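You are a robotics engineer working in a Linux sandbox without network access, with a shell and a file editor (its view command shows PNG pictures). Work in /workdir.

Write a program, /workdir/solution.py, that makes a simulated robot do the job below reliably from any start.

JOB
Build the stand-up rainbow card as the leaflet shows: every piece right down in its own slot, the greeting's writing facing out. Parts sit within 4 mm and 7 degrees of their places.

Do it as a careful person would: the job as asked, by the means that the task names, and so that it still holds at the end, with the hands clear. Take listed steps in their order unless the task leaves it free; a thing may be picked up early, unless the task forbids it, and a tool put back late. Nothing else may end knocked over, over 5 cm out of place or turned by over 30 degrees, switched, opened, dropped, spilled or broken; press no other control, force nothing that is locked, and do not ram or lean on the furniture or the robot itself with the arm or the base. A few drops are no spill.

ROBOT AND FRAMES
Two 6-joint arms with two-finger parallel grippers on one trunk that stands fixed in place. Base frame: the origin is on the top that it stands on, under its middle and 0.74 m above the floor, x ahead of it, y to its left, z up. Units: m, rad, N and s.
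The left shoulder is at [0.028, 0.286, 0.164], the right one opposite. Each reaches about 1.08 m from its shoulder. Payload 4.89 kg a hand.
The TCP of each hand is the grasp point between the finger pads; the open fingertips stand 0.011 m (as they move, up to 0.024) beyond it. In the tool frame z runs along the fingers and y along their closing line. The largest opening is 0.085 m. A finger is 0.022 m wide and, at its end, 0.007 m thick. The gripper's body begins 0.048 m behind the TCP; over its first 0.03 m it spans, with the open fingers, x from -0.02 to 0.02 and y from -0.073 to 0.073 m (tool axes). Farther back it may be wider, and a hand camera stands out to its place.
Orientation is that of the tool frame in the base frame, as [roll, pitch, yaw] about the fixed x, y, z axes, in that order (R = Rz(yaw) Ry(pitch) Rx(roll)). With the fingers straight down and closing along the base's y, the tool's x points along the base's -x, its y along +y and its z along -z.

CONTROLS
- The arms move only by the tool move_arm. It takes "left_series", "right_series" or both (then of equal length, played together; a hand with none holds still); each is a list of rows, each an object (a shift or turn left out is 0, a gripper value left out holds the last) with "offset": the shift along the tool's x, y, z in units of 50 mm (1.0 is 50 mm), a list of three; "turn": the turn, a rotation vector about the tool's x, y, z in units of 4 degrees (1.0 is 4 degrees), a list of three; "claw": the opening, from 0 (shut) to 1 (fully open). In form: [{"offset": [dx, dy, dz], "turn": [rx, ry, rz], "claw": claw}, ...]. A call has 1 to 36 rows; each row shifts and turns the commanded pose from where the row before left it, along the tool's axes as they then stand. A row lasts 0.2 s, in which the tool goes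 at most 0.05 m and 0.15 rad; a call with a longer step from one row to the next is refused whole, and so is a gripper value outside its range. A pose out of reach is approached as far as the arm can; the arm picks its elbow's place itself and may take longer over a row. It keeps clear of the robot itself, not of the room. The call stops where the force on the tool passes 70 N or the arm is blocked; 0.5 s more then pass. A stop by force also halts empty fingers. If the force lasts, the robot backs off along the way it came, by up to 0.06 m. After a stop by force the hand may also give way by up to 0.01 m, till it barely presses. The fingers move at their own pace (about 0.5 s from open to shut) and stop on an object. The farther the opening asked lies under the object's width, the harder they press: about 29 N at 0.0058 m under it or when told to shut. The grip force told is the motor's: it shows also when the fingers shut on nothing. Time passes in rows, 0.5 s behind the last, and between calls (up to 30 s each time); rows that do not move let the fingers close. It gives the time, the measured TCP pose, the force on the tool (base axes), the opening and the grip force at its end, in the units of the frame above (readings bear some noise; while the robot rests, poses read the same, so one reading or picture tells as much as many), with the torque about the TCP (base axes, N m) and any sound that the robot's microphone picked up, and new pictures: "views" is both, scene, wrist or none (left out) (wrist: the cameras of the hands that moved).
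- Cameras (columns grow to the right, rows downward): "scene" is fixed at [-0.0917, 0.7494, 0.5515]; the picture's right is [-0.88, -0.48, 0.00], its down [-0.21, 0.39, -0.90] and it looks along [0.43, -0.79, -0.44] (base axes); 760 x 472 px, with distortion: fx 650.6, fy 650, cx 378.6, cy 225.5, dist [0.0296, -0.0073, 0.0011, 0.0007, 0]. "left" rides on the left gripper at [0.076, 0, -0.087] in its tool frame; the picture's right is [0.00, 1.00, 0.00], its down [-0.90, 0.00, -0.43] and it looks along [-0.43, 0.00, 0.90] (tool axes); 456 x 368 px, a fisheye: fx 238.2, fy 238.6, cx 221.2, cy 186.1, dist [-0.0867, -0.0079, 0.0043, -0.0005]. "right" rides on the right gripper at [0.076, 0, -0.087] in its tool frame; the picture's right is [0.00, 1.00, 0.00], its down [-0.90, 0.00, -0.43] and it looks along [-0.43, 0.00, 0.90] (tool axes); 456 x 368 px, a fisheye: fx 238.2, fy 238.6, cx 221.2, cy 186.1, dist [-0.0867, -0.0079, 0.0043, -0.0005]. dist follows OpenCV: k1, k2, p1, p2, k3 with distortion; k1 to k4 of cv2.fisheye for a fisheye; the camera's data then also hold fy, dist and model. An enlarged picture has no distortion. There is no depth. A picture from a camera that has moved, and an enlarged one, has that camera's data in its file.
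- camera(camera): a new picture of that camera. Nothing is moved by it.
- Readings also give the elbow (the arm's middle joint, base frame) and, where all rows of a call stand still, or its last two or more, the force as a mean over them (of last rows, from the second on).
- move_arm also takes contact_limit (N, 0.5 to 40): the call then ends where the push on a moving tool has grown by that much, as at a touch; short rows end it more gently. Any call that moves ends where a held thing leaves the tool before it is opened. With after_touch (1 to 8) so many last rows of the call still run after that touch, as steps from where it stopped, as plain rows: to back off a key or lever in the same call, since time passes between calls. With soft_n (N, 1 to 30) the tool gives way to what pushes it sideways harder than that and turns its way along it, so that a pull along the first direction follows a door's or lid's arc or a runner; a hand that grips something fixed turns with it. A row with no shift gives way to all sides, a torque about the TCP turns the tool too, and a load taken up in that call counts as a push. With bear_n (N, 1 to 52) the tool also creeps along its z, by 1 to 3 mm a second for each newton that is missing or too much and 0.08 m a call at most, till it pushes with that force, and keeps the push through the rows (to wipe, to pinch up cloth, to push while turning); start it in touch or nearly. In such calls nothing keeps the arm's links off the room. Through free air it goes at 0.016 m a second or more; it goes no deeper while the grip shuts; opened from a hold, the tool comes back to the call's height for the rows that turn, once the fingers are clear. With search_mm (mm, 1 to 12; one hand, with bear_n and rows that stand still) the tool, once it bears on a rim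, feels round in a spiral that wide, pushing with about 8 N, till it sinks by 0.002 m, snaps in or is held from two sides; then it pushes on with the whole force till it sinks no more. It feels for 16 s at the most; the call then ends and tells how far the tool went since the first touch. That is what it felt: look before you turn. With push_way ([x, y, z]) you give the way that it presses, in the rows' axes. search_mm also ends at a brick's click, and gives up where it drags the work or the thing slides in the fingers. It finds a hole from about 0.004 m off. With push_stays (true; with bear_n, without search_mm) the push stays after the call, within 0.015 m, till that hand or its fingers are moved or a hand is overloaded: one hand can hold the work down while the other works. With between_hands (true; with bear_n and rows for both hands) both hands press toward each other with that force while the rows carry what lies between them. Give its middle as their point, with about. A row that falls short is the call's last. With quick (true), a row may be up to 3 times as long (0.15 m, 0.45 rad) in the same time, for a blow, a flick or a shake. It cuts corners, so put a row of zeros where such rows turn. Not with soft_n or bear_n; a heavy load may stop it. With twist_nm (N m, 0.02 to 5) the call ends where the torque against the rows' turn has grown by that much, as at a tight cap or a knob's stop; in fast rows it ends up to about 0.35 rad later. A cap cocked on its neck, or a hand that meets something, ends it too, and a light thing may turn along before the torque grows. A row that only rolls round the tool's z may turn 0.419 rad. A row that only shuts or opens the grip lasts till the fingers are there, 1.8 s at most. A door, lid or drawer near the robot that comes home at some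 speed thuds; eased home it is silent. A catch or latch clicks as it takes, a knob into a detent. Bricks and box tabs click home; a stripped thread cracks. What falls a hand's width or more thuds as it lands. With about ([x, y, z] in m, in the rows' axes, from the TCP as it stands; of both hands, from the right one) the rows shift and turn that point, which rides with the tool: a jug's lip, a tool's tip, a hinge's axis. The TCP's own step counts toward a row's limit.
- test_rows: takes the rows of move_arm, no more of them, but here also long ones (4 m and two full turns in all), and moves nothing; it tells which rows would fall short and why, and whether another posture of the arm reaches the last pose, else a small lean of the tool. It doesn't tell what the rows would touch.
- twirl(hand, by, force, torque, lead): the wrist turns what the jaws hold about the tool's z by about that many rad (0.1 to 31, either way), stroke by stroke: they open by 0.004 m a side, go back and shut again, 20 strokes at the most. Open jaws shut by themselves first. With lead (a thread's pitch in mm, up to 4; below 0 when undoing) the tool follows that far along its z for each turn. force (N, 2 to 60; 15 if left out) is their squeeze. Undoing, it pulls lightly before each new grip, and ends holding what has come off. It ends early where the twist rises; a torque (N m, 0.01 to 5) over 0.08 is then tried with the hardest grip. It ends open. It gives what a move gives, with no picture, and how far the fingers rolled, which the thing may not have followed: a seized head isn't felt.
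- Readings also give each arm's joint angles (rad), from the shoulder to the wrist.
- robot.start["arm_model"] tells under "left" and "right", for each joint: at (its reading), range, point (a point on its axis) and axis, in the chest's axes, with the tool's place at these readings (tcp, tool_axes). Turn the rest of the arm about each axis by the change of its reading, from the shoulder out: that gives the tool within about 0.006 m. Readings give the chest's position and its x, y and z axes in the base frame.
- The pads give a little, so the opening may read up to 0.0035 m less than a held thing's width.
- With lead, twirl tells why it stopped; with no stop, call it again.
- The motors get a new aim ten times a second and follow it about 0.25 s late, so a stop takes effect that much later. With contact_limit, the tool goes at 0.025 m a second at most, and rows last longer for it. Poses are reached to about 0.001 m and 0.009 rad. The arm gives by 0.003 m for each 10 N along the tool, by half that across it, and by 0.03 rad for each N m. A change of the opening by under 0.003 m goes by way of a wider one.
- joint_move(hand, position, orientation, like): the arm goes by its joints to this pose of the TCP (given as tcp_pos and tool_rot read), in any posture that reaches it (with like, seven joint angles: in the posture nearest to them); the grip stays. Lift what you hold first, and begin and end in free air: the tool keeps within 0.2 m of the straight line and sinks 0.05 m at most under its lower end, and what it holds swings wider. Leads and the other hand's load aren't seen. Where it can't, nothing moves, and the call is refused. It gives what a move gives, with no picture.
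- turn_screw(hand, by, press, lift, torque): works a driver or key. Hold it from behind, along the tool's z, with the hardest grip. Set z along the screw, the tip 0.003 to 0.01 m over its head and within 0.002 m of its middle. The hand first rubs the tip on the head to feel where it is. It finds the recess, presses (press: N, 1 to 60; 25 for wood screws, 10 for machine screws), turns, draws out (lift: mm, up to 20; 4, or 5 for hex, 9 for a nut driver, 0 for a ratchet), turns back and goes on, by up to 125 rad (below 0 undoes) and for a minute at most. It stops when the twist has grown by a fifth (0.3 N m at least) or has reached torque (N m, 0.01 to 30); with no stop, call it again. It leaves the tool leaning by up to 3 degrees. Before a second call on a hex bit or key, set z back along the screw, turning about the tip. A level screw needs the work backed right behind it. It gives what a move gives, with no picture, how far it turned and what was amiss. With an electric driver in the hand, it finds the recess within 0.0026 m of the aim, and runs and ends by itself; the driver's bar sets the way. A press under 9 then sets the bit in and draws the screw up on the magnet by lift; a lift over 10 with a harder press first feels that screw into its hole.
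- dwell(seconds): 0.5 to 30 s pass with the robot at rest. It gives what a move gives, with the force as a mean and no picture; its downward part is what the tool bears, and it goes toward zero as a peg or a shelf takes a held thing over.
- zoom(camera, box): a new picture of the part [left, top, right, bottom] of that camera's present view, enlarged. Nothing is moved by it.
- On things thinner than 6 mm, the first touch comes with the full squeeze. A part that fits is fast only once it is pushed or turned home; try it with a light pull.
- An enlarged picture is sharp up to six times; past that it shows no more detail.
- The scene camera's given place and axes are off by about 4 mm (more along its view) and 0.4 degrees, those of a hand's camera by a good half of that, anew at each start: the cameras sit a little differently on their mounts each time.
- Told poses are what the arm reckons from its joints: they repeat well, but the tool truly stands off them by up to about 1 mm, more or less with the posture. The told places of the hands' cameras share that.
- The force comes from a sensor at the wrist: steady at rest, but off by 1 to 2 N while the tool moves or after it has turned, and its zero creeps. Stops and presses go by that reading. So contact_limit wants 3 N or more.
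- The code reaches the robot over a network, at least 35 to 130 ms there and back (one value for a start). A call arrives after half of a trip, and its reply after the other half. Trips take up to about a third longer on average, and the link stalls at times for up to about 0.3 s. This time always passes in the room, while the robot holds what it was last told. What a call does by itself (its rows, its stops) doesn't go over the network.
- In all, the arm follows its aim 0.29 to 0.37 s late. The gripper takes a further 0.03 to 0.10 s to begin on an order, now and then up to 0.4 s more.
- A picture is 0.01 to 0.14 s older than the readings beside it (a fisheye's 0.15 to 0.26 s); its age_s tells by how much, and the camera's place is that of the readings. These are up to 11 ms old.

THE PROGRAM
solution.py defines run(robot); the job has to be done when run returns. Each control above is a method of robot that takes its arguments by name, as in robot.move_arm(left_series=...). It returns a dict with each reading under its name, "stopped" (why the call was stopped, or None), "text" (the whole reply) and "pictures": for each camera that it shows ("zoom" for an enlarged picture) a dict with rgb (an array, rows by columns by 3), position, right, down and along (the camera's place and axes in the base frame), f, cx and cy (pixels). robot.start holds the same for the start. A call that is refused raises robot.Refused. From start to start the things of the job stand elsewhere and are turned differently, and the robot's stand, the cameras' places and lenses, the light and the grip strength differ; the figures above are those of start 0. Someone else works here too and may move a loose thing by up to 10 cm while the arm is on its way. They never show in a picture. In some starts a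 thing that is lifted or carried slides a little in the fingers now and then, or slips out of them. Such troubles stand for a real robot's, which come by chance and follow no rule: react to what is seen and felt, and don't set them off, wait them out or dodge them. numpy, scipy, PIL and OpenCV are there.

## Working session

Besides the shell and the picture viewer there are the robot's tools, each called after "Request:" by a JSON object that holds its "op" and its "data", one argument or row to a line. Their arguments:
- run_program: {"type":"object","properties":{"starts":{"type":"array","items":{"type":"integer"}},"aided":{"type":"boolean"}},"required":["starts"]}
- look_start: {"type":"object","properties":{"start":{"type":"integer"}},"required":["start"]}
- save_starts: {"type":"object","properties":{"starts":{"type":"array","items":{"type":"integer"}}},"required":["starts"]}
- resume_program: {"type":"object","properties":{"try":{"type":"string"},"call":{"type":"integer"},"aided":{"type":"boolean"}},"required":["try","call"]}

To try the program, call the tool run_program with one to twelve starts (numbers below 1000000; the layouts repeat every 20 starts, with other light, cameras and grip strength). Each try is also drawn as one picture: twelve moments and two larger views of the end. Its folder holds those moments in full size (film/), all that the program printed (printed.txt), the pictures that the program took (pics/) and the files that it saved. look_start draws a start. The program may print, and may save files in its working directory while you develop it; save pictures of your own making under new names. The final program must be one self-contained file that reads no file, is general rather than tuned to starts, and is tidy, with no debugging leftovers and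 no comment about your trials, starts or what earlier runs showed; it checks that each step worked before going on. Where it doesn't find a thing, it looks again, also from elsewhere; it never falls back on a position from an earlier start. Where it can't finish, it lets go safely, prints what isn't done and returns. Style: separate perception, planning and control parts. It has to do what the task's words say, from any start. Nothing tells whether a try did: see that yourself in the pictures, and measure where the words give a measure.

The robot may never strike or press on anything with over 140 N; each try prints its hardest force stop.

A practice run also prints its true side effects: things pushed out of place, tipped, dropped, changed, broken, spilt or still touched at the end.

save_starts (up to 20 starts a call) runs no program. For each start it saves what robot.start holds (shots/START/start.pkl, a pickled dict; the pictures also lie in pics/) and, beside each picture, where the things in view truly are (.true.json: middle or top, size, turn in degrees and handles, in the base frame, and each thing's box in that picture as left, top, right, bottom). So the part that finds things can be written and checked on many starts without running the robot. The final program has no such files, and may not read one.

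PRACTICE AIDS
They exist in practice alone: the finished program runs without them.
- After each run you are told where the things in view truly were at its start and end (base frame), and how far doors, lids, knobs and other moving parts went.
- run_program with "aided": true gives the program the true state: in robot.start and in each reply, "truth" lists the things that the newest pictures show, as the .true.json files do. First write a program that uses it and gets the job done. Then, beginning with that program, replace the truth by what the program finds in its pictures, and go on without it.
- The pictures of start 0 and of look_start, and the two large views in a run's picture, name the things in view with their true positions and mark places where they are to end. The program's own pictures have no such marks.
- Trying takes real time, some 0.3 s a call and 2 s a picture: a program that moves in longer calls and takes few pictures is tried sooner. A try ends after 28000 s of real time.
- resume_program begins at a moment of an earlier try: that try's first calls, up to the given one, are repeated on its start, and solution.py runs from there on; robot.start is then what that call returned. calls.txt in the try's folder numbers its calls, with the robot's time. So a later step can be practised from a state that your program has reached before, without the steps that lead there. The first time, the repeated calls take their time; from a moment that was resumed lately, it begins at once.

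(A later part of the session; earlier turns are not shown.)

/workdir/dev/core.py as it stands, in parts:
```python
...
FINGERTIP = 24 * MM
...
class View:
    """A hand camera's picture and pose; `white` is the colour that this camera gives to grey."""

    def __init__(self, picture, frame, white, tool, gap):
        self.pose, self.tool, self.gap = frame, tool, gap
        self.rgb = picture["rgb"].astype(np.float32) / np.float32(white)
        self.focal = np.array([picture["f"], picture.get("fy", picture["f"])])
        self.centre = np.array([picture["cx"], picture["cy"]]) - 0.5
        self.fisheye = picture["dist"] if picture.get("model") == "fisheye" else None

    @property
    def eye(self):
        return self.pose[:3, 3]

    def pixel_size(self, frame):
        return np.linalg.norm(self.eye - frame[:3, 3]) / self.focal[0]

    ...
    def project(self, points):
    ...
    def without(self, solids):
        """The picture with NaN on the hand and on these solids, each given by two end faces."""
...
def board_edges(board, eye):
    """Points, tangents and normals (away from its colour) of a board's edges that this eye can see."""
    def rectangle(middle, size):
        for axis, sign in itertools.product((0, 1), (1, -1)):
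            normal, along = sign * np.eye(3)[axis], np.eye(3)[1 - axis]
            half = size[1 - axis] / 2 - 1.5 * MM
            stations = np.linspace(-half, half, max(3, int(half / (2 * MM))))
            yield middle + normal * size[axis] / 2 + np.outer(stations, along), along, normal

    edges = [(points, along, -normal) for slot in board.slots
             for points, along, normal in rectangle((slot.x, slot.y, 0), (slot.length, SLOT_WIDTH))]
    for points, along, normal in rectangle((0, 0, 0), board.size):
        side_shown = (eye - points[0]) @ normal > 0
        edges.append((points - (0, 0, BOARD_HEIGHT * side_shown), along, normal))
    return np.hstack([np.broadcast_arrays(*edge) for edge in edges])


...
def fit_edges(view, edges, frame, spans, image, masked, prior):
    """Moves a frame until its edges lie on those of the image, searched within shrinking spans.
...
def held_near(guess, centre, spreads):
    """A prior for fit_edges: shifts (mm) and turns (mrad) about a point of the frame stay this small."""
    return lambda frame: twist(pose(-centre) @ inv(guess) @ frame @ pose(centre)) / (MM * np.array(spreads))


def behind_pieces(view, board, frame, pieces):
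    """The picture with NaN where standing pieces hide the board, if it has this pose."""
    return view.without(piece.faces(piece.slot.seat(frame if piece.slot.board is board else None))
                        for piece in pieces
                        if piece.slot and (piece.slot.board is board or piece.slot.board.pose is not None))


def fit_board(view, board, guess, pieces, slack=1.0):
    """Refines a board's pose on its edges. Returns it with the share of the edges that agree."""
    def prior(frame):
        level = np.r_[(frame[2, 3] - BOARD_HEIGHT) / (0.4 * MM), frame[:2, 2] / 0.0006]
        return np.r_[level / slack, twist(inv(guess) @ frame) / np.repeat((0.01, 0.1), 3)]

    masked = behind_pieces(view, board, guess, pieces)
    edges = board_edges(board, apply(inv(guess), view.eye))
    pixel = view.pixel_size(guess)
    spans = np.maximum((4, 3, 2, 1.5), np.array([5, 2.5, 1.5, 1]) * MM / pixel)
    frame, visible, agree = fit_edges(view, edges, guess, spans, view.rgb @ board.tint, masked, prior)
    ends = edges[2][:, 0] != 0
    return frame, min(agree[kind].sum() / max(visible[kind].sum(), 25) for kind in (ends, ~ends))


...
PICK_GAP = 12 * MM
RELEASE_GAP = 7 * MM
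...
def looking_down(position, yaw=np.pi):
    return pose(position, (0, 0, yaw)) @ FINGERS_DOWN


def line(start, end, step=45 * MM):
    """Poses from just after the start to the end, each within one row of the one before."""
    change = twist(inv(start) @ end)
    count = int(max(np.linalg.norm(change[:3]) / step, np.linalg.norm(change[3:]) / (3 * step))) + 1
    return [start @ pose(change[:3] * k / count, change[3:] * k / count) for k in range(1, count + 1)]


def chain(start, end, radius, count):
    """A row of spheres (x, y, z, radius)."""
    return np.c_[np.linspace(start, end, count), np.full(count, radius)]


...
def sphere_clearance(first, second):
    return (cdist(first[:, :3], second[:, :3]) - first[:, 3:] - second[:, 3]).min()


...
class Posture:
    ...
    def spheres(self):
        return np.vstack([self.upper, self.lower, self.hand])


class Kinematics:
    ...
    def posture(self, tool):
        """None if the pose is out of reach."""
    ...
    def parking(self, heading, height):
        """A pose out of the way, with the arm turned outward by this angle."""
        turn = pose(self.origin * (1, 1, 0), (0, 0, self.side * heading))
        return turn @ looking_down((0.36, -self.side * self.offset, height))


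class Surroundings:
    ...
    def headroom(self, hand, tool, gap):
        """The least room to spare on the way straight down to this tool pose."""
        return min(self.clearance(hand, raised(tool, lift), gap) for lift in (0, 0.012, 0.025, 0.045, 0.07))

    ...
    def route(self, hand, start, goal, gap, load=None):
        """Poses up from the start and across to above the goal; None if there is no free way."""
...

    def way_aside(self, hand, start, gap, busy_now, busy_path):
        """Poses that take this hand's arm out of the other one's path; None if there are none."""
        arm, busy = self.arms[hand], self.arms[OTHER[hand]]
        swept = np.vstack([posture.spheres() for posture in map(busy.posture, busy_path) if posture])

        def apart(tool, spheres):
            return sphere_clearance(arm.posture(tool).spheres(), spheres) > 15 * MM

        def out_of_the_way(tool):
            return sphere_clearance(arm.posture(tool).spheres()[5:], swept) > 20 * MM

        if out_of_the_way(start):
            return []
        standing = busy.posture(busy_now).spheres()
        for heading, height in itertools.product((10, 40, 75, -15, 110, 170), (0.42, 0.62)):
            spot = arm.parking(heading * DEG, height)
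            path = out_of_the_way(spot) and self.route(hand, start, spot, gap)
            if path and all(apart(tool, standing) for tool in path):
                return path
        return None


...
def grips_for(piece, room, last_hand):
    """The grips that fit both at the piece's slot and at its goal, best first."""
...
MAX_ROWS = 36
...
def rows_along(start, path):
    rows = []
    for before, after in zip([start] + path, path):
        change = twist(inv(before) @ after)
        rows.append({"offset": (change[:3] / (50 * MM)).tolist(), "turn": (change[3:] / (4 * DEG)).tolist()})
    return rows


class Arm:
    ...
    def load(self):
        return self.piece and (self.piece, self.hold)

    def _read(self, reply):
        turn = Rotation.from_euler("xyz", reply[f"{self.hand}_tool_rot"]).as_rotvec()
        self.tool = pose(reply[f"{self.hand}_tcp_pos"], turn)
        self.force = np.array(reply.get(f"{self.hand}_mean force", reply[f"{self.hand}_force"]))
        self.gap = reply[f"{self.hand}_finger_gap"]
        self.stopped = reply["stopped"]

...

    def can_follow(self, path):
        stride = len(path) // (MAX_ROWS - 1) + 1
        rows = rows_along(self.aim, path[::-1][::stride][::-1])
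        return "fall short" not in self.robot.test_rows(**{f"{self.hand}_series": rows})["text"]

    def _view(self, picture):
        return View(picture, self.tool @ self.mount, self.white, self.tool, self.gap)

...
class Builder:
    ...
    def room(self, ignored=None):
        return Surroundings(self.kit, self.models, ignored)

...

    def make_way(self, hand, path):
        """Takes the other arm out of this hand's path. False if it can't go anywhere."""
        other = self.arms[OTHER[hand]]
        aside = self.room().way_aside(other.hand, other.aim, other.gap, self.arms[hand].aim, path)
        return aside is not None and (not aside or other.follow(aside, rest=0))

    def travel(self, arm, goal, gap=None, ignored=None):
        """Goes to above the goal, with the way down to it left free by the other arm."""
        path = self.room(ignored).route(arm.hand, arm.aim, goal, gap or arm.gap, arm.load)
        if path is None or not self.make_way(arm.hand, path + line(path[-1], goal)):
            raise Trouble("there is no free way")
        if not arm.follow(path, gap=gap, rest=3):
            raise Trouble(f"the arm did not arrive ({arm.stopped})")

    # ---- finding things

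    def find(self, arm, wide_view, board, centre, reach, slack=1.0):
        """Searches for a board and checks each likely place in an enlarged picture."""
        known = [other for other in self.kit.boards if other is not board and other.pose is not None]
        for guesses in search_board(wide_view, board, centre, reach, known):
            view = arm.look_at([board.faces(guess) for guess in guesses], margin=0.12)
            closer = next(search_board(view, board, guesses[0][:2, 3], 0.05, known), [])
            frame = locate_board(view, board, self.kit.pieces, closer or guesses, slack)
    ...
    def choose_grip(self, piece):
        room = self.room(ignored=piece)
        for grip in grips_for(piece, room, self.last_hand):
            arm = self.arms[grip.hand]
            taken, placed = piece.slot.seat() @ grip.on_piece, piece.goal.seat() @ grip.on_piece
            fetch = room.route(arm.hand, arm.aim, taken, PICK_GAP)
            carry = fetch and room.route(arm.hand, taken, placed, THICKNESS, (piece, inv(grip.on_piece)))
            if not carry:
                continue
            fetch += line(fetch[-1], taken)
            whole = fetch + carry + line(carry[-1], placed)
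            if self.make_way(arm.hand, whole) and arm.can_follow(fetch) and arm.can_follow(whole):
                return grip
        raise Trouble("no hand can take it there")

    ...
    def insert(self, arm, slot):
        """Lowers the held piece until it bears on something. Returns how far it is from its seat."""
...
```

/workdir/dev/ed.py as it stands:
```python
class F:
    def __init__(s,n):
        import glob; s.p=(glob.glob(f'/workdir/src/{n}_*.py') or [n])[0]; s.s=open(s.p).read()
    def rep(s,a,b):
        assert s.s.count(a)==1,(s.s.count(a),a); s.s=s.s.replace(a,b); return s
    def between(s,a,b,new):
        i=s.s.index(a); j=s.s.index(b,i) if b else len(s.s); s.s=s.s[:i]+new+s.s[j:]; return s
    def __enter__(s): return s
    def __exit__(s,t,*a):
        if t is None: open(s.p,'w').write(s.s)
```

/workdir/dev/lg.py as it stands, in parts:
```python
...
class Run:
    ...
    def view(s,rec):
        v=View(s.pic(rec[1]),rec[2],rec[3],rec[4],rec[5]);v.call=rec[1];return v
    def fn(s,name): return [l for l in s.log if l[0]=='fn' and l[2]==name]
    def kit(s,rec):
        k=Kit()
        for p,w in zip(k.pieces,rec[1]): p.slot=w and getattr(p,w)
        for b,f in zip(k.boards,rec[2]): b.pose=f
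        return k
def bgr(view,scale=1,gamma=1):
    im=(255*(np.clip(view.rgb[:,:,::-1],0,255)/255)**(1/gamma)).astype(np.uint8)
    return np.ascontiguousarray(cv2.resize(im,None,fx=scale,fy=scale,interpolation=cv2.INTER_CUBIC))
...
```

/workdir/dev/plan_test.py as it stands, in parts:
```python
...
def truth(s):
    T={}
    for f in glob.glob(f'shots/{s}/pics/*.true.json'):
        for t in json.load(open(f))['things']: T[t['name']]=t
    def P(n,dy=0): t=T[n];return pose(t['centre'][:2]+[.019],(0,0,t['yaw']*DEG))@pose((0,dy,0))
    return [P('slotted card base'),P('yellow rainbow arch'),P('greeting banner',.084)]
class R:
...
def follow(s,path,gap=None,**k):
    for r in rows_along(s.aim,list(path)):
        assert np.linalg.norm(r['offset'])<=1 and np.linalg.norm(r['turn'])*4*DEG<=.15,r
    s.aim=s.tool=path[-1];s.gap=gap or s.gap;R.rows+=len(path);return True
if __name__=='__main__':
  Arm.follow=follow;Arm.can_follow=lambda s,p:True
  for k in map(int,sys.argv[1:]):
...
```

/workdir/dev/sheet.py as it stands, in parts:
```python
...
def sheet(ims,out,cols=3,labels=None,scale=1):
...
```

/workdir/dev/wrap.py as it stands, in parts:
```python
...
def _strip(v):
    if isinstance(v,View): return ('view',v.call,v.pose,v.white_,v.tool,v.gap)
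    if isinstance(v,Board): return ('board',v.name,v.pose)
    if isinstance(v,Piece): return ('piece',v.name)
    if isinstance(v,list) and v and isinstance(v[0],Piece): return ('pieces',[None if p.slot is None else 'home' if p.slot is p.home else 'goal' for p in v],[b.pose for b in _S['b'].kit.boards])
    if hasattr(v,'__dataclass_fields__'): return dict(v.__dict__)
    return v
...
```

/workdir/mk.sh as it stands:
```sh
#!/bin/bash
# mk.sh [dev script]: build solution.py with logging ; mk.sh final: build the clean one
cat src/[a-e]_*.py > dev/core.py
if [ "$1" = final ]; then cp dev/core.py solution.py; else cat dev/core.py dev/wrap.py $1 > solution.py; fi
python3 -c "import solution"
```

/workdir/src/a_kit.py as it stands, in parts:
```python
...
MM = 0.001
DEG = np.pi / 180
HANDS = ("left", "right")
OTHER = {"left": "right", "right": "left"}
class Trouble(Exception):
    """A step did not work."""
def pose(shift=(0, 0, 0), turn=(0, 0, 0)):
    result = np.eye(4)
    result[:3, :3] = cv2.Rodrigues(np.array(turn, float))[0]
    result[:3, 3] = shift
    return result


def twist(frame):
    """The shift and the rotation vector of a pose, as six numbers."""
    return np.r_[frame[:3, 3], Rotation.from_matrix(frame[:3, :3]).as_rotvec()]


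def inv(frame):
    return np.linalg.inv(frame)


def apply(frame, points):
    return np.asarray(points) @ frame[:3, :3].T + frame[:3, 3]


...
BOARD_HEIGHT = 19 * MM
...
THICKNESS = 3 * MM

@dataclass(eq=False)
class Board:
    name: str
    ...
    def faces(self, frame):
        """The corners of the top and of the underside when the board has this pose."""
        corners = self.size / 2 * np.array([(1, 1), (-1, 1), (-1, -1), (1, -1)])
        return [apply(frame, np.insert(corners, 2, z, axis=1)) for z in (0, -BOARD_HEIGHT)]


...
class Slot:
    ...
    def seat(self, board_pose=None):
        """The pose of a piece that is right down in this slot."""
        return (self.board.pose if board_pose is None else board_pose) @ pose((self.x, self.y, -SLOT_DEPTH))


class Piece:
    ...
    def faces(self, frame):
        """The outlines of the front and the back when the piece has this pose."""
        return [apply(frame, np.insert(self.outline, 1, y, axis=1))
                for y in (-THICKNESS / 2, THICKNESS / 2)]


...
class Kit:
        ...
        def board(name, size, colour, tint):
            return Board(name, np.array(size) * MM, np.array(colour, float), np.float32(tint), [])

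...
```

```bash
cd /workdir && cat > dev/fb.py <<'E'
from lg import *
# fb.py RUN:START@call ... : show fit_board results at these calls
ims=[]
for a in sys.argv[1:]:
    name,n=a.split('@');r=Run(name)
    l=[l for l in r.fn('fit_board') if l[1]==int(n)][-1]
    v=r.view(l[3][0]);k=r.kit(l[3][3]);bd=[b for b in k.boards if b.name==l[3][1][1]][0]
    frame=l[5][0]
    masked=behind_pieces(v,bd,frame,k.pieces);edges=board_edges(bd,apply(inv(frame),v.eye))
    fr,vis,ag=fit_edges(v,edges,frame,[max(1.5,MM/v.pixel_size(frame))],v.rgb@bd.tint,masked,held_near(frame,np.zeros(3),[.01]*6))
    im=bgr(v,1,1.3)
    for p,s,g in zip(v.project(apply(frame,edges[0])),vis,ag):
        if s: cv2.circle(im,tuple(np.round(p).astype(int)),1,(0,255,0) if g else (0,0,255),-1)
    ends=edges[2][:,0]!=0
    print(a,l[5][1],'ends',ag[ends].sum(),vis[ends].sum(),'long',ag[~ends].sum(),vis[~ends].sum())
    ims.append(im)
sheet(ims)
E
cat dev/sheet.py; python3 dev/fb.py 15:0@309 15:0@276 15:2@355 15:2@344
```

```text
import sys,pickle,cv2,numpy as np
def sheet(ims,out,cols=3,labels=None,scale=1):
    H=max(i.shape[0] for i in ims);W=max(i.shape[1] for i in ims)
    rows=(len(ims)+cols-1)//cols
    S=np.zeros((rows*H,cols*W,3),np.uint8)
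    for k,i in enumerate(ims):
        i=np.ascontiguousarray(i).copy()
        if labels: cv2.putText(i,str(labels[k]),(3,14),0,0.5,(0,255,255),1)
        S[k//cols*H:k//cols*H+i.shape[0],k%cols*W:k%cols*W+i.shape[1]]=i
    if scale!=1: S=cv2.resize(S,None,fx=scale,fy=scale,interpolation=cv2.INTER_AREA if scale<1 else cv2.INTER_CUBIC)
    cv2.imwrite(out,S)
if __name__=='__main__':
    L=pickle.load(open(sys.argv[1]+'/log.pkl','rb'))
    tags=sys.argv[3:]
    L=[l for l in L if (not tags or l['tag'] in tags)]
    for l in L: print(l['tag'],l['box'],l['pic']['rgb'].shape,l['pic']['f'],l['pic']['cx'],l['pic']['cy'])
    sheet([l['pic']['rgb'][:,:,::-1] for l in L],'pics/sheet.png',int(sys.argv[2]),[l['tag'] for l in L])
15:0@309 0.5132743362831859 ends 58 113 long 144 158
15:0@276 0.5233644859813084 ends 56 104 long 122 123
15:2@355 0.5725190839694656 ends 56 70 long 149 256
15:2@344 0.9646464646464646 ends 42 42 long 194 200Traceback (most recent call last):
  File "/workdir/dev/fb.py", line 17, in <module>
    sheet(ims)
    ~~~~~^^^^^
TypeError: sheet() missing 1 required positional argument: 'out'
```

```bash
cd /workdir && sed -i 's/def sheet(ims,out,cols=3/def sheet(ims,out="pics\/sheet.png",cols=3/' dev/sheet.py && python3 dev/fb.py 15:0@309 15:0@276 15:2@355
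```

```text
15:0@309 0.5132743362831859 ends 58 113 long 144 158
15:0@276 0.5233644859813084 ends 56 104 long 122 123
15:2@355 0.5725190839694656 ends 56 70 long 149 256
```

View /workdir/pics/sheet.png

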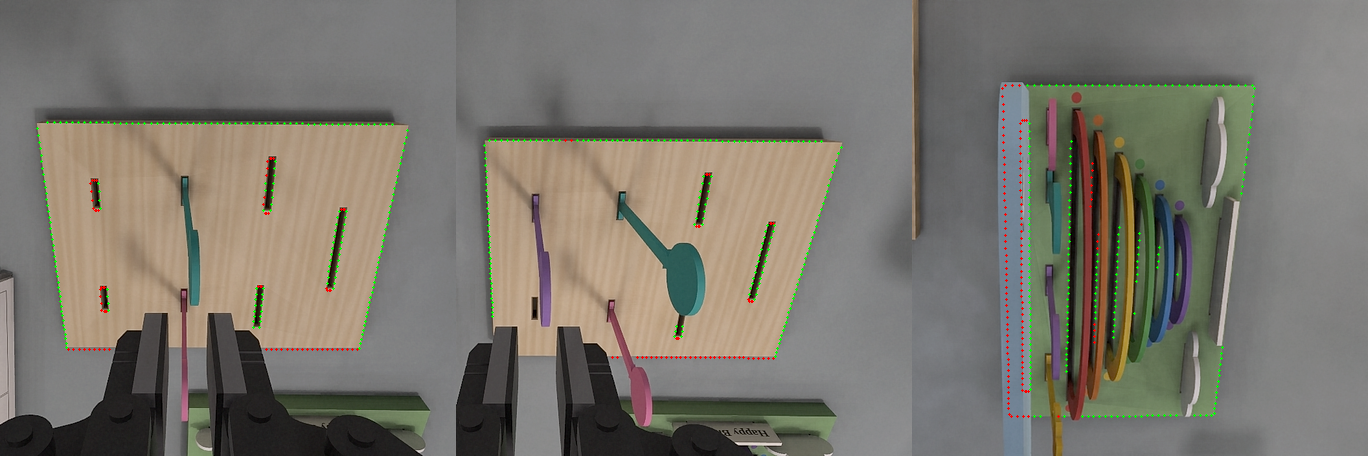

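```bash
cd /workdir && sed -n 176,181p runs/015_start0/calls.txt | cut -c1-150; cat > solution.py <<'E'
def run(robot):
    def go(rows):
        r=robot.move_arm(left_series=rows)
        print(r['time_s'],r['left_finger_gap'],r['left_finger_force'],[(t['centre'][1],t['tilt']) for t in r['truth'] if t['name'][:4] in('slot','blue','gree')])
    print(robot.start['time_s'])
    go([{'claw':8.5/85}]); go([{'claw':0},{},{}])
    go([{'claw':7/85}]); go([{'claw':0},{},{}])
    go([{'claw':g/85} for g in (1,2,3,4,5,6,7)]); go([{'claw':0},{},{}])
    go([{'claw':5/85}]); go([{'claw':0},{},{}])
    go([{'claw':7.6/85}]); go([{'claw':0},{},{}])
E
```

```text
176 313.6 s move_arm
177 315.5 s move_arm
178 317.4 s move_arm
179 318.7 s move_arm
180 320.6 s move_arm
181 320.7 s zoom
```

Request:
{"op": "resume_program", "data": {
  "try": "015_start0",
  "call": 178,
  "aided": true
}}

```text
start 0: the program ran to its end; ended at 338 s after 10 calls; force stops 0; side effects: rb green is still touched; picture: runs/016_start0/film.png
truly, at the start (base frame, m): slotted card base middle [0.238, -0.044, 0.01], turned 6.0 degrees; greeting banner middle [0.262, -0.277, 0.024], turned -84.0 degrees; paper cloud middle [0.309, -0.225, 0.03], turned -84.0 degrees; paper cloud middle [0.319, -0.319, 0.03], turned -84.0 degrees; purple rainbow arch middle [0.238, 0.267, 0.034], turned -87.0 degrees; blue rainbow arch middle [0.272, 0.269, 0.04], turned -87.0 degrees; green rainbow arch middle [0.306, 0.271, 0.046], turned -87.0 degrees; yellow rainbow arch middle [0.34, 0.273, 0.052], turned -87.0 degrees; orange rainbow arch middle [0.374, 0.275, 0.058], turned -87.0 degrees; red rainbow arch middle [0.408, 0.276, 0.064], turned -87.0 degrees; pink paper balloon middle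 [0.366, -0.224, 0.071], turned -84.0 degrees; teal paper balloon middle [0.373, -0.308, 0.083], turned -84.0 degrees; purple paper balloon middle [0.433, -0.3, 0.086], turned -84.0 degrees; paper sun middle [0.425, -0.22, 0.083], turned -84.0 degrees; sky panel middle [0.44, 0.278, 0.09], turned -87.0 degrees; rainbow card leaflet middle [0.605, -0.018, 0.133], turned -93.0 degrees
truly, at the end (base frame, m): slotted card base middle [0.239, -0.048, 0.01], turned 6.0 degrees; greeting banner middle [0.246, -0.111, 0.024], turned 6.0 degrees; paper cloud middle [0.176, -0.104, 0.03], turned 6.0 degrees; paper cloud middle [0.312, -0.089, 0.03], turned 6.0 degrees; purple rainbow arch middle [0.243, -0.083, 0.034], turned 6.0 degrees; blue rainbow arch middle [0.242, -0.071, 0.04], turned 6.0 degrees; green rainbow arch middle [0.24, -0.057, 0.046], turned 6.0 degrees; yellow rainbow arch middle [0.34, 0.273, 0.052], turned -87.0 degrees; orange rainbow arch middle [0.374, 0.275, 0.058], turned -87.0 degrees; red rainbow arch middle [0.408, 0.276, 0.064], turned -87.0 degrees; pink paper balloon middle [0.366, -0.224, 0.071], turned -84.0 degrees; teal paper balloon middle [0.373, -0.308, 0.083], turned -84.0 degrees; purple paper balloon middle [0.433, -0.3, 0.086], turned -84.0 degrees; paper sun middle [0.425, -0.22, 0.083], turned -84.0 degrees; sky panel middle [0.44, 0.278, 0.09], turned -87.0 degrees; narrow drying rack middle [0.347, -0.269, 0.01], turned -84.0 degrees
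317.4
319.0 0.008 0.1 [(-0.048, 0), (-0.111, 0), (-0.07, 0), (-0.057, 0)]
320.5 0.0029 24.2 [(-0.048, 0), (-0.111, 0), (-0.069, 1), (-0.057, 0)]
322.0 0.0068 0.1 [(-0.05, 0), (-0.112, 0), (-0.072, 0), (-0.058, 1)]
323.5 0.0029 23.7 [(-0.049, 0), (-0.112, 0), (-0.07, 1), (-0.057, 1)]
330.6 0.0061 0.2 [(-0.05, 0), (-0.113, 0), (-0.072, 0), (-0.058, 2)]
332.1 0.0029 24.1 [(-0.049, 0), (-0.111, 0), (-0.071, 0), (-0.057, 1)]
333.0 0.0047 0.0 [(-0.049, 0), (-0.111, 0), (-0.071, 2), (-0.057, 0)]
334.5 0.0029 23.8 [(-0.049, 0), (-0.111, 0), (-0.071, 1), (-0.057, 1)]
336.1 0.008 0.6 [(-0.052, 0), (-0.114, 0), (-0.074, 1), (-0.06, 1)]
337.6 0.0029 24.1 [(-0.048, 0), (-0.111, 0), (-0.071, 1), (-0.057, 0)]
```

```bash
cd /workdir && cat > solution.py <<'E'
def run(robot):
    t=[robot.start['time_s']]
    def go(rows):
        r=robot.move_arm(left_series=rows);dt=r['time_s']-t[0];t[0]=r['time_s']
        ys=[t_['centre'][1] for t_ in r['truth'] if t_['name'][:5] in('slott','greet')]
        return "%.1f/%.1f/%.1f"%(dt,r['left_finger_gap']*1e3,-sum(ys)*500-78.5)
    for g in (4.5,5.5,7,9):
        o=[]
        for k in range(6):
            o.append(go([{'claw':g/85}]+[{}]*(k%2)*2)); go([{'claw':0},{},{}])
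        print(g,*o)
E
```

```text
(no output)
```

Request:
{"op": "resume_program", "data": {
  "try": "015_start0",
  "call": 178,
  "aided": true
}}

```text
start 0: the program ran to its end; ended at 387 s after 48 calls; force stops 0; side effects: rb green is still touched; rb blue is still touched; picture: runs/017_start0/film.png
truly, at the start (base frame, m): slotted card base middle [0.238, -0.044, 0.01], turned 6.0 degrees; greeting banner middle [0.262, -0.277, 0.024], turned -84.0 degrees; paper cloud middle [0.309, -0.225, 0.03], turned -84.0 degrees; paper cloud middle [0.319, -0.319, 0.03], turned -84.0 degrees; purple rainbow arch middle [0.238, 0.267, 0.034], turned -87.0 degrees; blue rainbow arch middle [0.272, 0.269, 0.04], turned -87.0 degrees; green rainbow arch middle [0.306, 0.271, 0.046], turned -87.0 degrees; yellow rainbow arch middle [0.34, 0.273, 0.052], turned -87.0 degrees; orange rainbow arch middle [0.374, 0.275, 0.058], turned -87.0 degrees; red rainbow arch middle [0.408, 0.276, 0.064], turned -87.0 degrees; pink paper balloon middle [0.366, -0.224, 0.071], turned -84.0 degrees; teal paper balloon middle [0.373, -0.308, 0.083], turned -84.0 degrees; purple paper balloon middle [0.433, -0.3, 0.086], turned -84.0 degrees; paper sun middle [0.425, -0.22, 0.083], turned -84.0 degrees; sky panel middle [0.44, 0.278, 0.09], turned -87.0 degrees; rainbow card leaflet middle [0.605, -0.018, 0.133], turned -93.0 degrees
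truly, at the end (base frame, m): slotted card base middle [0.239, -0.049, 0.01], turned 6.0 degrees; greeting banner middle [0.246, -0.112, 0.024], turned 6.0 degrees; paper cloud middle [0.176, -0.105, 0.03], turned 6.0 degrees; paper cloud middle [0.313, -0.09, 0.03], turned 6.0 degrees; purple rainbow arch middle [0.243, -0.084, 0.034], turned 6.0 degrees; blue rainbow arch middle [0.242, -0.07, 0.04], turned 6.0 degrees; green rainbow arch middle [0.24, -0.057, 0.046], turned 6.0 degrees; yellow rainbow arch middle [0.34, 0.273, 0.052], turned -87.0 degrees; orange rainbow arch middle [0.374, 0.275, 0.058], turned -87.0 degrees; red rainbow arch middle [0.408, 0.276, 0.064], turned -87.0 degrees; pink paper balloon middle [0.366, -0.224, 0.071], turned -84.0 degrees; teal paper balloon middle [0.373, -0.308, 0.083], turned -84.0 degrees; purple paper balloon middle [0.433, -0.3, 0.086], turned -84.0 degrees; paper sun middle [0.425, -0.22, 0.083], turned -84.0 degrees; sky panel middle [0.44, 0.278, 0.09], turned -87.0 degrees; narrow drying rack middle [0.347, -0.269, 0.01], turned -84.0 degrees
4.5 0.9/2.9/0.0 1.3/2.9/0.0 1.6/2.9/0.0 1.3/2.9/0.0 1.5/2.9/0.0 1.3/2.9/0.0
5.5 1.6/6.1/2.5 1.3/6.1/3.0 1.5/6.5/3.5 1.3/6.1/3.0 1.6/5.5/2.5 1.3/5.5/2.5
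7 1.5/7.6/4.0 1.3/7.6/4.0 1.6/7.6/4.0 1.3/6.5/3.5 1.5/7.2/4.0 1.3/6.5/3.5
9 1.6/10.1/5.0 1.3/10.1/5.0 1.6/10.1/4.5 1.3/10.1/5.0 1.5/10.1/5.5 1.3/10.1/5.0
```

```bash
cd /workdir && cat > dev/why.py <<'E'
from plan_test import *
from lg import Run
a,i=sys.argv[1],int(sys.argv[2])
k=int(a.split(':')[-1])%20
b=Builder(R(k))
P=Run(a).fn('fit_board')[-1][3][3][2] if ':' in a else truth(k)
for bd,p in zip(b.kit.boards,P): bd.pose=p;print(twist(p))
for p in b.kit.pieces[:i]: p.slot=p.goal
p=b.kit.pieces[i];room=b.room(p)
for (x,z,lean),yaw in itertools.product(p.pinches,(0,np.pi)):
    on=pose((x,0,z),(0,lean,0))@looking_down((0,0,FINGERTIP),yaw)
    v=np.array([(room.headroom(h,p.slot.seat()@on,PICK_GAP),room.headroom(h,p.goal.seat()@on,RELEASE_GAP)) for h in HANDS])*1e3
    if v[:,0].max()>-3 or len(sys.argv)>3: print(round(x*1e3),round(lean/DEG),round(yaw),v.round(0).tolist())
E
python3 dev/why.py 15:1 8; python3 dev/why.py 15:3 8 all; grep TEST runs/015_start1/trace.txt | tail -7
```

```text
[ 0.31  0.11  0.02 -0.    0.    1.4 ]
[ 0.29  0.4   0.02  0.    0.   -1.4 ]
[ 0.29 -0.15  0.02  0.    0.   -1.59]
84 40 0 [[1.0, -inf], [-47.0, 1.0]]
84 40 3 [[1.0, -inf], [-47.0, 1.0]]
82 50 0 [[-2.0, -inf], [-49.0, 2.0]]
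82 50 3 [[7.0, -inf], [-49.0, 2.0]]
-84 -40 0 [[1.0, 1.0], [-inf, 1.0]]
-84 -40 3 [[1.0, 1.0], [-inf, 1.0]]
-82 -50 0 [[7.0, 2.0], [-inf, -4.0]]
-82 -50 3 [[7.0, 2.0], [-inf, -4.0]]
[ 0.2   0.02  0.02  0.   -0.    1.26]
[ 0.29  0.33  0.02 -0.   -0.   -1.66]
[ 0.29 -0.21  0.02 -0.    0.   -1.63]
0 0 0 [[-14.0, 1.0], [-14.0, 1.0]]
0 0 3 [[-14.0, 1.0], [-14.0, 1.0]]
19 15 0 [[-16.0, 1.0], [-16.0, 1.0]]
19 15 3 [[-16.0, 1.0], [-16.0, 1.0]]
-19 -15 0 [[-16.0, 1.0], [-16.0, 1.0]]
-19 -15 3 [[-16.0, 1.0], [-16.0, 1.0]]
32 25 0 [[-18.0, 1.0], [-18.0, 1.0]]
32 25 3 [[-18.0, 1.0], [-18.0, 1.0]]
-32 -25 0 [[-18.0, 1.0], [-18.0, 1.0]]
-32 -25 3 [[-18.0, 1.0], [-18.0, 1.0]]
86 33 0 [[-6.0, -inf], [-12.0, -inf]]
86 33 3 [[-4.0, -inf], [-12.0, 1.0]]
84 40 0 [[1.0, -inf], [-25.0, -inf]]
84 40 3 [[1.0, -inf], [-25.0, 1.0]]
82 50 0 [[7.0, -inf], [-44.0, -inf]]
82 50 3 [[7.0, -inf], [-44.0, 2.0]]
-86 -33 0 [[-4.0, 1.0], [-inf, 1.0]]
-86 -33 3 [[-7.0, 1.0], [-inf, 1.0]]
-84 -40 0 [[1.0, 1.0], [-inf, 1.0]]
-84 -40 3 [[1.0, 1.0], [-inf, 1.0]]
-82 -50 0 [[7.0, 2.0], [-inf, -14.0]]
-82 -50 3 [[7.0, 2.0], [-inf, -14.0]]
[182 355.8]    TEST right hand would fall short: row 18, 19, 20, 21, 22, 23, 24, 25, 26, 27, 28, 29, 30, 31, 32, 33 (row 18: joint 3 at its end (1 is at the shoulder); short by 0.035 m and 0.0 rad; another posture of the
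[184 355.8]    TEST right hand would fall short: row 9, 10, 11, 12, 13, 14, 15, 16, 17, 18, 19, 20, 21 (row 9: joint 3 at its end (1 is at the shoulder); short by 0.035 m and 0.0 rad; another posture of the arm reaches t
[185 355.8]    TEST right hand would fall short: row 26, 27, 28, 29, 30 (row 26: joint 3 at its end (1 is at the shoulder); short by 0.013 m and 0.122 rad; no clear posture reaches the last pose from here; it does with t
[186 355.8]    TEST right hand would fall short: row 10, 11 (row 10: joint 3 at its end (1 is at the shoulder); short by 0.021 m and 0.035 rad; no clear posture reaches the last pose from here; it does with the tool turn
[248 479.3]    TEST left hand would fall short: row 27, 28, 29, 30 (row 27: the arm would meet the other arm; short by 0.029 m and 0.175 rad; another posture of the arm reaches the last pose)
[250 479.3]    TEST left hand would fall short: row 26, 27, 28, 29, 30, 31 (row 26: the arm would meet the other arm; short by 0.004 m and 0.035 rad; another posture of the arm reaches the last pose)
```

View /workdir/runs/015_start3/film.png

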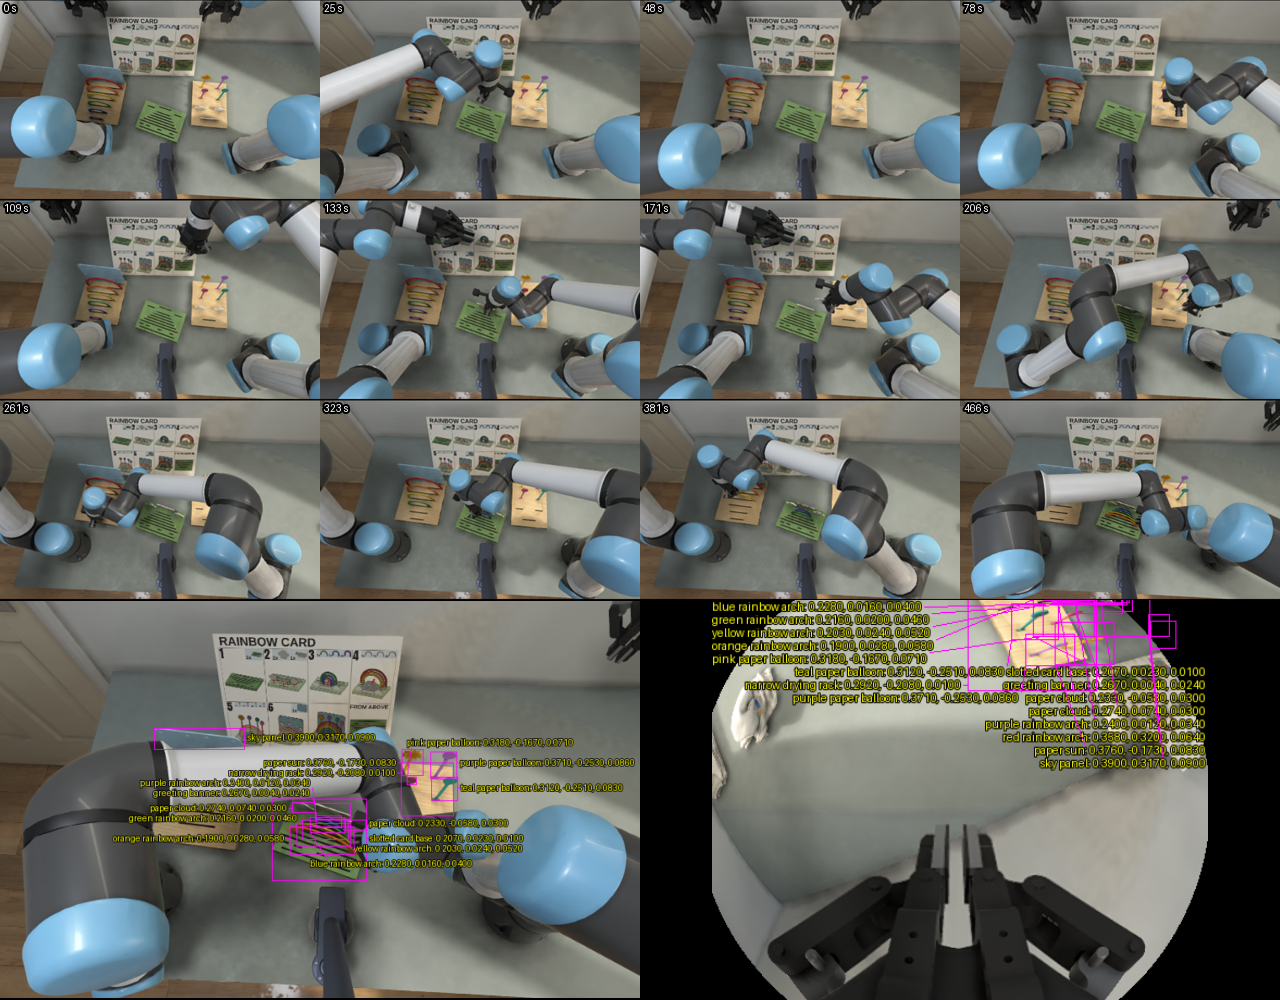

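```bash
cd /workdir && cat > dev/t2.py <<'E'
from plan_test import *
from lg import Run
a,i=sys.argv[1],int(sys.argv[2])
r=Run(a);b=Builder(R(int(a.split(':')[-1])%20))
for bd,p in zip(b.kit.boards,r.fn('fit_board')[-1][3][3][2]): bd.pose=p
for p in b.kit.pieces[:i]: p.slot=p.goal
last=[l for l in r.calls.values() if l[2]=='move_arm'][-1][4]
for arm in b.arms.values(): arm._read(last);arm.aim=arm.tool;print(twist(arm.tool))
p=b.kit.pieces[i];room=b.room(p)
for grip in grips_for(p,room,'left'):
    arm=b.arms[grip.hand];taken, placed = p.slot.seat() @ grip.on_piece, p.goal.seat() @ grip.on_piece
    fetch = room.route(arm.hand, arm.aim, taken, PICK_GAP)
    carry = room.route(arm.hand, taken, placed, THICKNESS, (p, inv(grip.on_piece)))
    print(grip.hand,twist(grip.on_piece),bool(fetch),bool(carry),[round(b.models[arm.hand].posture(t).roll,2) for t in (arm.aim,taken,placed)])
    if fetch and carry:
        whole=fetch+line(fetch[-1],taken)+carry+line(carry[-1],placed);o=b.arms[OTHER[arm.hand]]
        print(' aside',room.way_aside(o.hand,o.aim,o.gap,arm.aim,whole) is not None)
        swept=np.vstack([q.spheres() for q in map(b.models[arm.hand].posture,whole) if q]);m=b.models[o.hand]
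        print(' now %.0f'%(1e3*sphere_clearance(m.posture(o.aim).spheres()[5:],swept)),[(h,round(1e3*sphere_clearance(m.posture(m.parking(h*DEG,.42)).spheres()[5:],swept))) for h in (-15,10,40,75,110,170)],'col',sphere_clearance(m.column,swept))
E
python3 dev/t2.py 15:1 8; python3 dev/t2.py 15:3 8
```

```text
[ 0.31  0.2   0.15  1.67 -1.98  0.56]
[ 0.36 -0.08  0.44 -1.54  1.54  0.97]
left [-0.1   0.    0.06  2.95 -0.    1.07] True True [np.float64(-1.36), np.float64(-0.59), np.float64(0.67)]
 aside True
 now 27 [(-15, 93), (10, 137), (40, 127), (75, 116), (110, 165), (170, 264)] col 0.2776981309731176
left [-0.1   0.    0.06  0.    2.44  0.  ] True False [np.float64(-1.36), np.float64(2.55), np.float64(-2.47)]
left [-0.1   0.    0.06  2.85 -0.    1.33] True True [np.float64(-1.36), np.float64(-0.48), np.float64(0.56)]
 aside True
 now 27 [(-15, 94), (10, 119), (40, 105), (75, 103), (110, 163), (170, 256)] col 0.25729347552082904
left [-0.1   0.    0.06  0.    2.27  0.  ] True False [np.float64(-1.36), np.float64(2.67), np.float64(-2.58)]
[ 0.16 -0.05  0.15 -2.2  -1.6  -0.65]
[ 0.44 -0.47  0.42  0.73  3.05  0.01]
left [-0.1   0.    0.06  0.    2.44  0.  ] True False [np.float64(0.61), np.float64(2.49), np.float64(-2.62)]
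left [-0.1   0.    0.06  2.95 -0.    1.07] True True [np.float64(0.61), np.float64(-0.65), np.float64(0.53)]
 aside True
 now 15 [(-15, 37), (10, 1), (40, 3), (75, 34), (110, 97), (170, 214)] col 0.15499160924831606
left [-0.1   0.    0.06  2.85 -0.    1.33] True True [np.float64(0.61), np.float64(-0.53), np.float64(0.44)]
 aside True
 now -6 [(-15, 16), (10, -23), (40, -16), (75, 27), (110, 105), (170, 211)] col 0.13313028798849935
left [-0.1   0.    0.06  0.    2.27  0.  ] True False [np.float64(0.61), np.float64(2.61), np.float64(-2.7)]
```

```bash
cd /workdir && grep -A8 "^\[243" runs/015_start3/trace.txt | cut -c1-250 | head -12; python3 - <<'E'
import sys;sys.path.insert(0,'dev')
from lg import *
r=Run('15:3')
for n in (243,244,245): print(n,r.calls[n][2],r.calls[n][4]['text'][:330].replace('\n',' | '))
E
```

```text
[243 462.3]   fit_board card base -> ([ 207.05   22.68   19.12    0.18   -0.43 1268.58], 0.9811) cpu 0.1
[243 462.3]   fit_board card base -> ([ 207.05   22.68   19.12    0.18   -0.43 1268.58], 0.9811) cpu 0.1
[243 462.3] > pick  red arch
[244 464.6]    move r 11  [ 443.3 -467.4  419. ] F [-3.9, 3.5, -2.4] gap 0.0073 0.2  right hand out of reach, approached as far as the arm can: row 4 (row 4: the arm would meet the other arm; short by 0.014 m and 0.035 rad)
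[245 466.2]    move r 9  [ 443.3 -467.1  419. ] F [-3.7, 3.4, -2.3] gap 0.0073 0.1  right hand out of reach, approached as far as the arm can: row 2 (row 2: the arm would meet the other arm; short by 0.04 m and 0.105 rad)
[245 466.2] ! choose_grip Trouble('no hand can take it there')
[245 466.2] ! pick Trouble('no hand can take it there')
[245 466.2] Traceback (most recent call last):
  File "solution.py", line 1328, in run
    (globals().get('_dev') or _run)(_Robot(robot))
    ~~~~~~~~~~~~~~~~~~~~~~~~~~~~~~~^^^^^^^^^^^^^^^
243 zoom 1.82 times; it has an f, cx and cy of its own
244 move_arm time_s: 464.6 | left_tcp_pos: [0.1625, -0.0539, 0.1503] | left_tool_rot: [-3.138, -0.58, 1.257] | left_force: [-0.1, -0.1, -0.1] | left_ft_torque: [0.02, -0.02, -0.03] | left_finger_gap: 0.0067 | left_finger_force: 0.0 | left_joint angles: [1.243, 0.347, 0.0, 1.656, 1.517, 1.901, -0.557] | left_elbow: [0.1001, 0.2811, 0.5641] | right_tcp_pos: [0.
245 move_arm time_s: 466.2 | left_tcp_pos: [0.1625, -0.0538, 0.1503] | left_tool_rot: [-3.138, -0.58, 1.257] | left_force: [-0.1, -0.2, 0.0] | left_ft_torque: [0.04, -0.02, -0.02] | left_finger_gap: 0.0067 | left_finger_force: 0.0 | left_joint angles: [1.243, 0.347, 0.0, 1.656, 1.517, 1.901, -0.557] | left_elbow: [0.1001, 0.2811, 0.5641] | right_tcp_pos: [0.4
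```

```bash
cd /workdir && python3 - <<'E'
import sys; sys.path.insert(0,'dev')
from ed import F
with F('b') as f:
    f.rep('''    """A hand camera's picture and pose; `white` is the colour that this camera gives to grey."""

    def __init__(self, picture, frame, white, tool, gap):
        self.pose, self.tool, self.gap = frame, tool, gap
''','''    """A hand camera's picture and pose, with the state of that hand.

    `white` is the colour that this camera gives to grey.
    """

    def __init__(self, picture, frame, white, tool, gap, load=None):
        self.pose, self.tool, self.gap = frame, tool, gap
        self.held = [load[0].faces(tool @ load[1])] if load else []
''')
    f.rep('''        side_shown = (eye - points[0]) @ normal > 0
        edges.append((points - (0, 0, BOARD_HEIGHT * side_shown), along, normal))
''','''        side_width = (eye - points[0]) @ normal * BOARD_HEIGHT / (eye[2] + BOARD_HEIGHT)
        if not 0.2 * MM < side_width < 6 * MM:  # the two edges of a narrow side can't be told apart
            edges.append((points - (0, 0, BOARD_HEIGHT * (side_width > 0)), along, normal))
''')
    f.between('def behind_pieces','def fit_board','''def behind_pieces(view, board, frame, pieces):
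    """The picture with NaN where the hand and the pieces hide the board, if it has this pose."""
    standing = [piece.faces(piece.slot.seat(frame if piece.slot.board is board else None))
                for piece in pieces
                if piece.slot and (piece.slot.board is board or piece.slot.board.pose is not None)]
    return view.without(standing + view.held)


''')
with F('d') as f:
    f.rep("self.white, self.tool, self.gap)","self.white, self.tool, self.gap, self.load)")
    f.between('    def can_follow','    def _view','''    def objection(self, path):
        """Why the robot can't follow this path; empty if it can."""
        stride = len(path) // (MAX_ROWS - 1) + 1
        rows = rows_along(self.aim, path[::-1][::stride][::-1])
        text = self.robot.test_rows(**{f"{self.hand}_series": rows})["text"]
        return text if "fall short" in text else ""

''')
with F('c') as f:
    f.between('    def way_aside','@dataclass\nclass Grip','''    def arm_clearance(self, hand, path, other_path):
        """The least distance between the two arms, over all poses of both paths."""
        first, second = (np.vstack([posture.spheres() for posture in map(self.arms[side].posture, poses) if posture])
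                         for side, poses in ((hand, path), (OTHER[hand], other_path)))
        return sphere_clearance(first, second)

    def ways_aside(self, hand, start, gap, load, busy_path, spare):
        """Paths that park this hand's arm that far from the other one's path."""
        for heading, height in itertools.product((10, 40, 75, -15, 110, 170), (0.42, 0.62)):
            spot = self.arms[hand].parking(heading * DEG, height)
            if self.arm_clearance(hand, [spot], busy_path) > spare:
                path = self.route(hand, start, spot, gap, load)
                if path and self.arm_clearance(hand, path[len(path) // 3:], busy_path[:1]) > 15 * MM:
                    yield path


''')
    f.rep('''        return np.vstack([self.upper, self.lower, self.hand])''','''        """The parts that move."""
        return np.vstack([self.upper[5:], self.lower, self.hand])''')
with F('e') as f:
    f.between('    def make_way','    # ---- finding things','''    def step_aside(self, arm, busy_path, spare):
        """Parks the arm away from the other one's path. False if it can't go anywhere."""
        busy_path = [self.arms[OTHER[arm.hand]].aim] + busy_path
        ways = self.room().ways_aside(arm.hand, arm.aim, arm.gap, arm.load, busy_path, spare)
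        return any(not arm.objection(path) and arm.follow(path, rest=0) for path in itertools.islice(ways, 3))

    def clear_way(self, arm, plan):
        """The path that plan() gives, once the other arm is out of its way; None if that can't be."""
        other, path = self.arms[OTHER[arm.hand]], plan()
        for spare in (30 * MM, 60 * MM, 100 * MM):
            if path and self.room().arm_clearance(arm.hand, path, [other.aim]) < spare:
                if not self.step_aside(other, path, spare) and self.step_aside(arm, [], 30 * MM):
                    self.step_aside(other, path, spare)
                    path = plan()
            objection = arm.objection(path) if path else "no path"
            if "other arm" not in objection:
                break
        return None if objection else path

    def travel(self, arm, goal, gap=None, ignored=None):
        """Goes to above the goal, with the way down to it left free by the other arm."""
        def across():
            return self.room(ignored).route(arm.hand, arm.aim, goal, gap or arm.gap, arm.load)

        if not self.clear_way(arm, lambda: ending_at(across(), goal)):
            raise Trouble("there is no free way")
        if not arm.follow(across(), gap=gap, rest=3):
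            raise Trouble(f"the arm did not arrive ({arm.stopped})")

''')
    f.between('            fetch = room.route(arm.hand, arm.aim, taken','        raise Trouble("no hand','''            carry = ending_at(room.route(arm.hand, taken, placed, THICKNESS, (piece, inv(grip.on_piece))), placed)

            def fetch_and_carry():
                fetch = ending_at(room.route(arm.hand, arm.aim, taken, PICK_GAP), taken)
                return fetch and fetch + [taken] * 2 + carry

            if carry and self.clear_way(arm, fetch_and_carry):
                return grip
''')
with F('c') as f:
    f.rep('''def chain(start''','''def ending_at(path, goal):
    return path and path + line(path[-1], goal)


def chain(start''')
with F('dev/wrap.py') as f:
    f.rep("v.white_,v.tool,v.gap)","v.white_,v.tool,v.gap,v.held)")
with F('dev/lg.py') as f:
    f.rep("v.call=rec[1];return v","v.call=rec[1];v.held=rec[6] if len(rec)>6 else [];return v")
with F('dev/plan_test.py') as f:
    f.rep("Arm.can_follow=lambda s,p:True","Arm.objection=lambda s,p:''")
E
./mk.sh; cat > dev/u11.py <<'E'
from lg import *
# re-run all sight fits offline; list low supports and changes
for name in sys.argv[1:]:
    r=Run(name);S=[];seen=set()
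    for l in r.fn('fit_board'):
        if l[1] in seen or l[1]<40 or r.calls[l[1]-1][2]!='move_arm': continue
        seen.add(l[1]);v=r.view(l[3][0]);k=r.kit(l[3][3]);bd=[b for b in k.boards if b.name==l[3][1][1]][0]
        fr,s=fit_board(v,bd,l[3][2],k.pieces,l[3][4]);d=twist(inv(l[5][0])@fr)*1e3
        S.append(s)
        if s<.8 or np.abs(d[:2]).max()>.4: print(' ',l[1],bd.name,'%.2f->%.2f'%(l[5][1],s),d[[0,1,5]].round(1))
    print(name,len(S),np.median(S))
E
python3 dev/u11.py 15:0 15:1 15:2 15:3; python3 dev/plan_test.py 1 3 8 15
```

```text
  214 card base 0.78->0.78 [0. 0. 0.]
  230 wide rack 0.75->0.75 [ 0.  0. -0.]
  239 card base 0.75->0.75 [0. 0. 0.]
  276 narrow rack 0.52->0.96 [ 1.7  0.  -0.6]
  280 narrow rack 0.83->0.98 [ 1.1  0.2 -4.8]
  282 narrow rack 0.54->0.98 [ 1.6  0.  -0.4]
  284 narrow rack 0.53->1.00 [ 1.4  0.1 -1.7]
  288 narrow rack 0.67->1.00 [ 0.7  0.1 -2.8]
  290 narrow rack 0.55->0.96 [ 1.6  0.  -0. ]
  309 narrow rack 0.51->0.92 [ 1.7  0.  -0.4]
  317 narrow rack 0.50->0.89 [ 1.7  0.  -0.3]
  325 narrow rack 0.50->0.87 [ 1.7  0.  -0.6]
  333 narrow rack 0.51->0.93 [ 1.7  0.  -0.3]
  341 narrow rack 0.50->0.93 [ 1.6  0.  -0.3]
15:0 64 0.9568322981366459
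  116 wide rack 0.90->0.36 [-0.4 -0.   0.7]
  135 wide rack 0.78->0.78 [0. 0. 0.]
  159 wide rack 0.76->0.76 [0. 0. 0.]
  190 wide rack 0.61->0.61 [-0.  0. -0.]
  192 wide rack 0.70->0.70 [ 0.  0. -0.]
  212 wide rack 0.62->0.62 [ 0.  0. -0.]
  214 wide rack 0.75->0.75 [ 0.  0. -0.]
  219 card base 0.78->0.78 [-0.  0.  0.]
15:1 45 0.9064171122994652
  134 wide rack 0.78->0.78 [-0.  0. -0.]
  160 wide rack 0.63->0.63 [ 0. -0.  0.]
  162 wide rack 0.69->0.69 [-0.  0. -0.]
  183 wide rack 0.75->0.75 [0. 0. 0.]
  185 wide rack 0.78->0.78 [-0.  0.  0.]
  208 wide rack 0.76->0.76 [0. 0. 0.]
  210 wide rack 0.71->0.71 [-0. -0. -0.]
  231 wide rack 0.75->0.75 [-0.  0.  0.]
  299 narrow rack 0.84->0.78 [ 0.2  0.  -0.4]
  306 card base 0.93->0.93 [0.5 0.  0.2]
  320 card base 0.94->0.72 [0.3 0.  0. ]
  355 card base 0.57->0.57 [ 0.  0. -0.]
15:2 68 0.927078965758211
  106 narrow rack 0.86->0.82 [-0.5 -0.   1.7]
  161 wide rack 0.98->0.40 [-0.4 -0.   1.4]
  201 wide rack 0.76->0.76 [-0.  0.  0.]
  223 wide rack 0.68->0.68 [0. 0. 0.]
  225 wide rack 0.76->0.76 [-0.  0.  0.]
15:3 45 0.943986820428336
1 l+0 l+-21 l--21 r+15B r+0 r+0 r+0 l+-33 l+-40 r+0 r+0 r+0 r+15 l+0 888 6
3 l+0 r+-21 l+21 r+0B r+0B r+0 r+0 l+-33 l+-40 r+0 r+0 r-0 r--15 l+0 901 6
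8 l+0 r+-21 l+21 l+0 l+0 l+0 l-0 l+33 l+40B r+0 r+0 r+0 l+15B l+0B 573 5
15 r+0B r+-21B r+-21B r+0 r+0 r+0B r-0B l--33 l+-40 r+0 r+0 r+0 r+15 l+0 797 6
```

```bash
cd /workdir && python3 dev/fb.py 15:1@116 15:3@161 15:1@190 15:2@160 15:3@223 15:2@320
```

```text
15:1@116 0.9 ends 9 9 long 159 177
15:3@161 0.9819819819819819 ends 11 11 long 218 221
15:1@190 0.6065573770491803 ends 80 89 long 190 305
15:2@160 0.6330935251798561 ends 72 82 long 176 286
15:3@223 0.6765676567656765 ends 88 97 long 206 302
15:2@320 0.9433962264150944 ends 18 18 long 188 197
```

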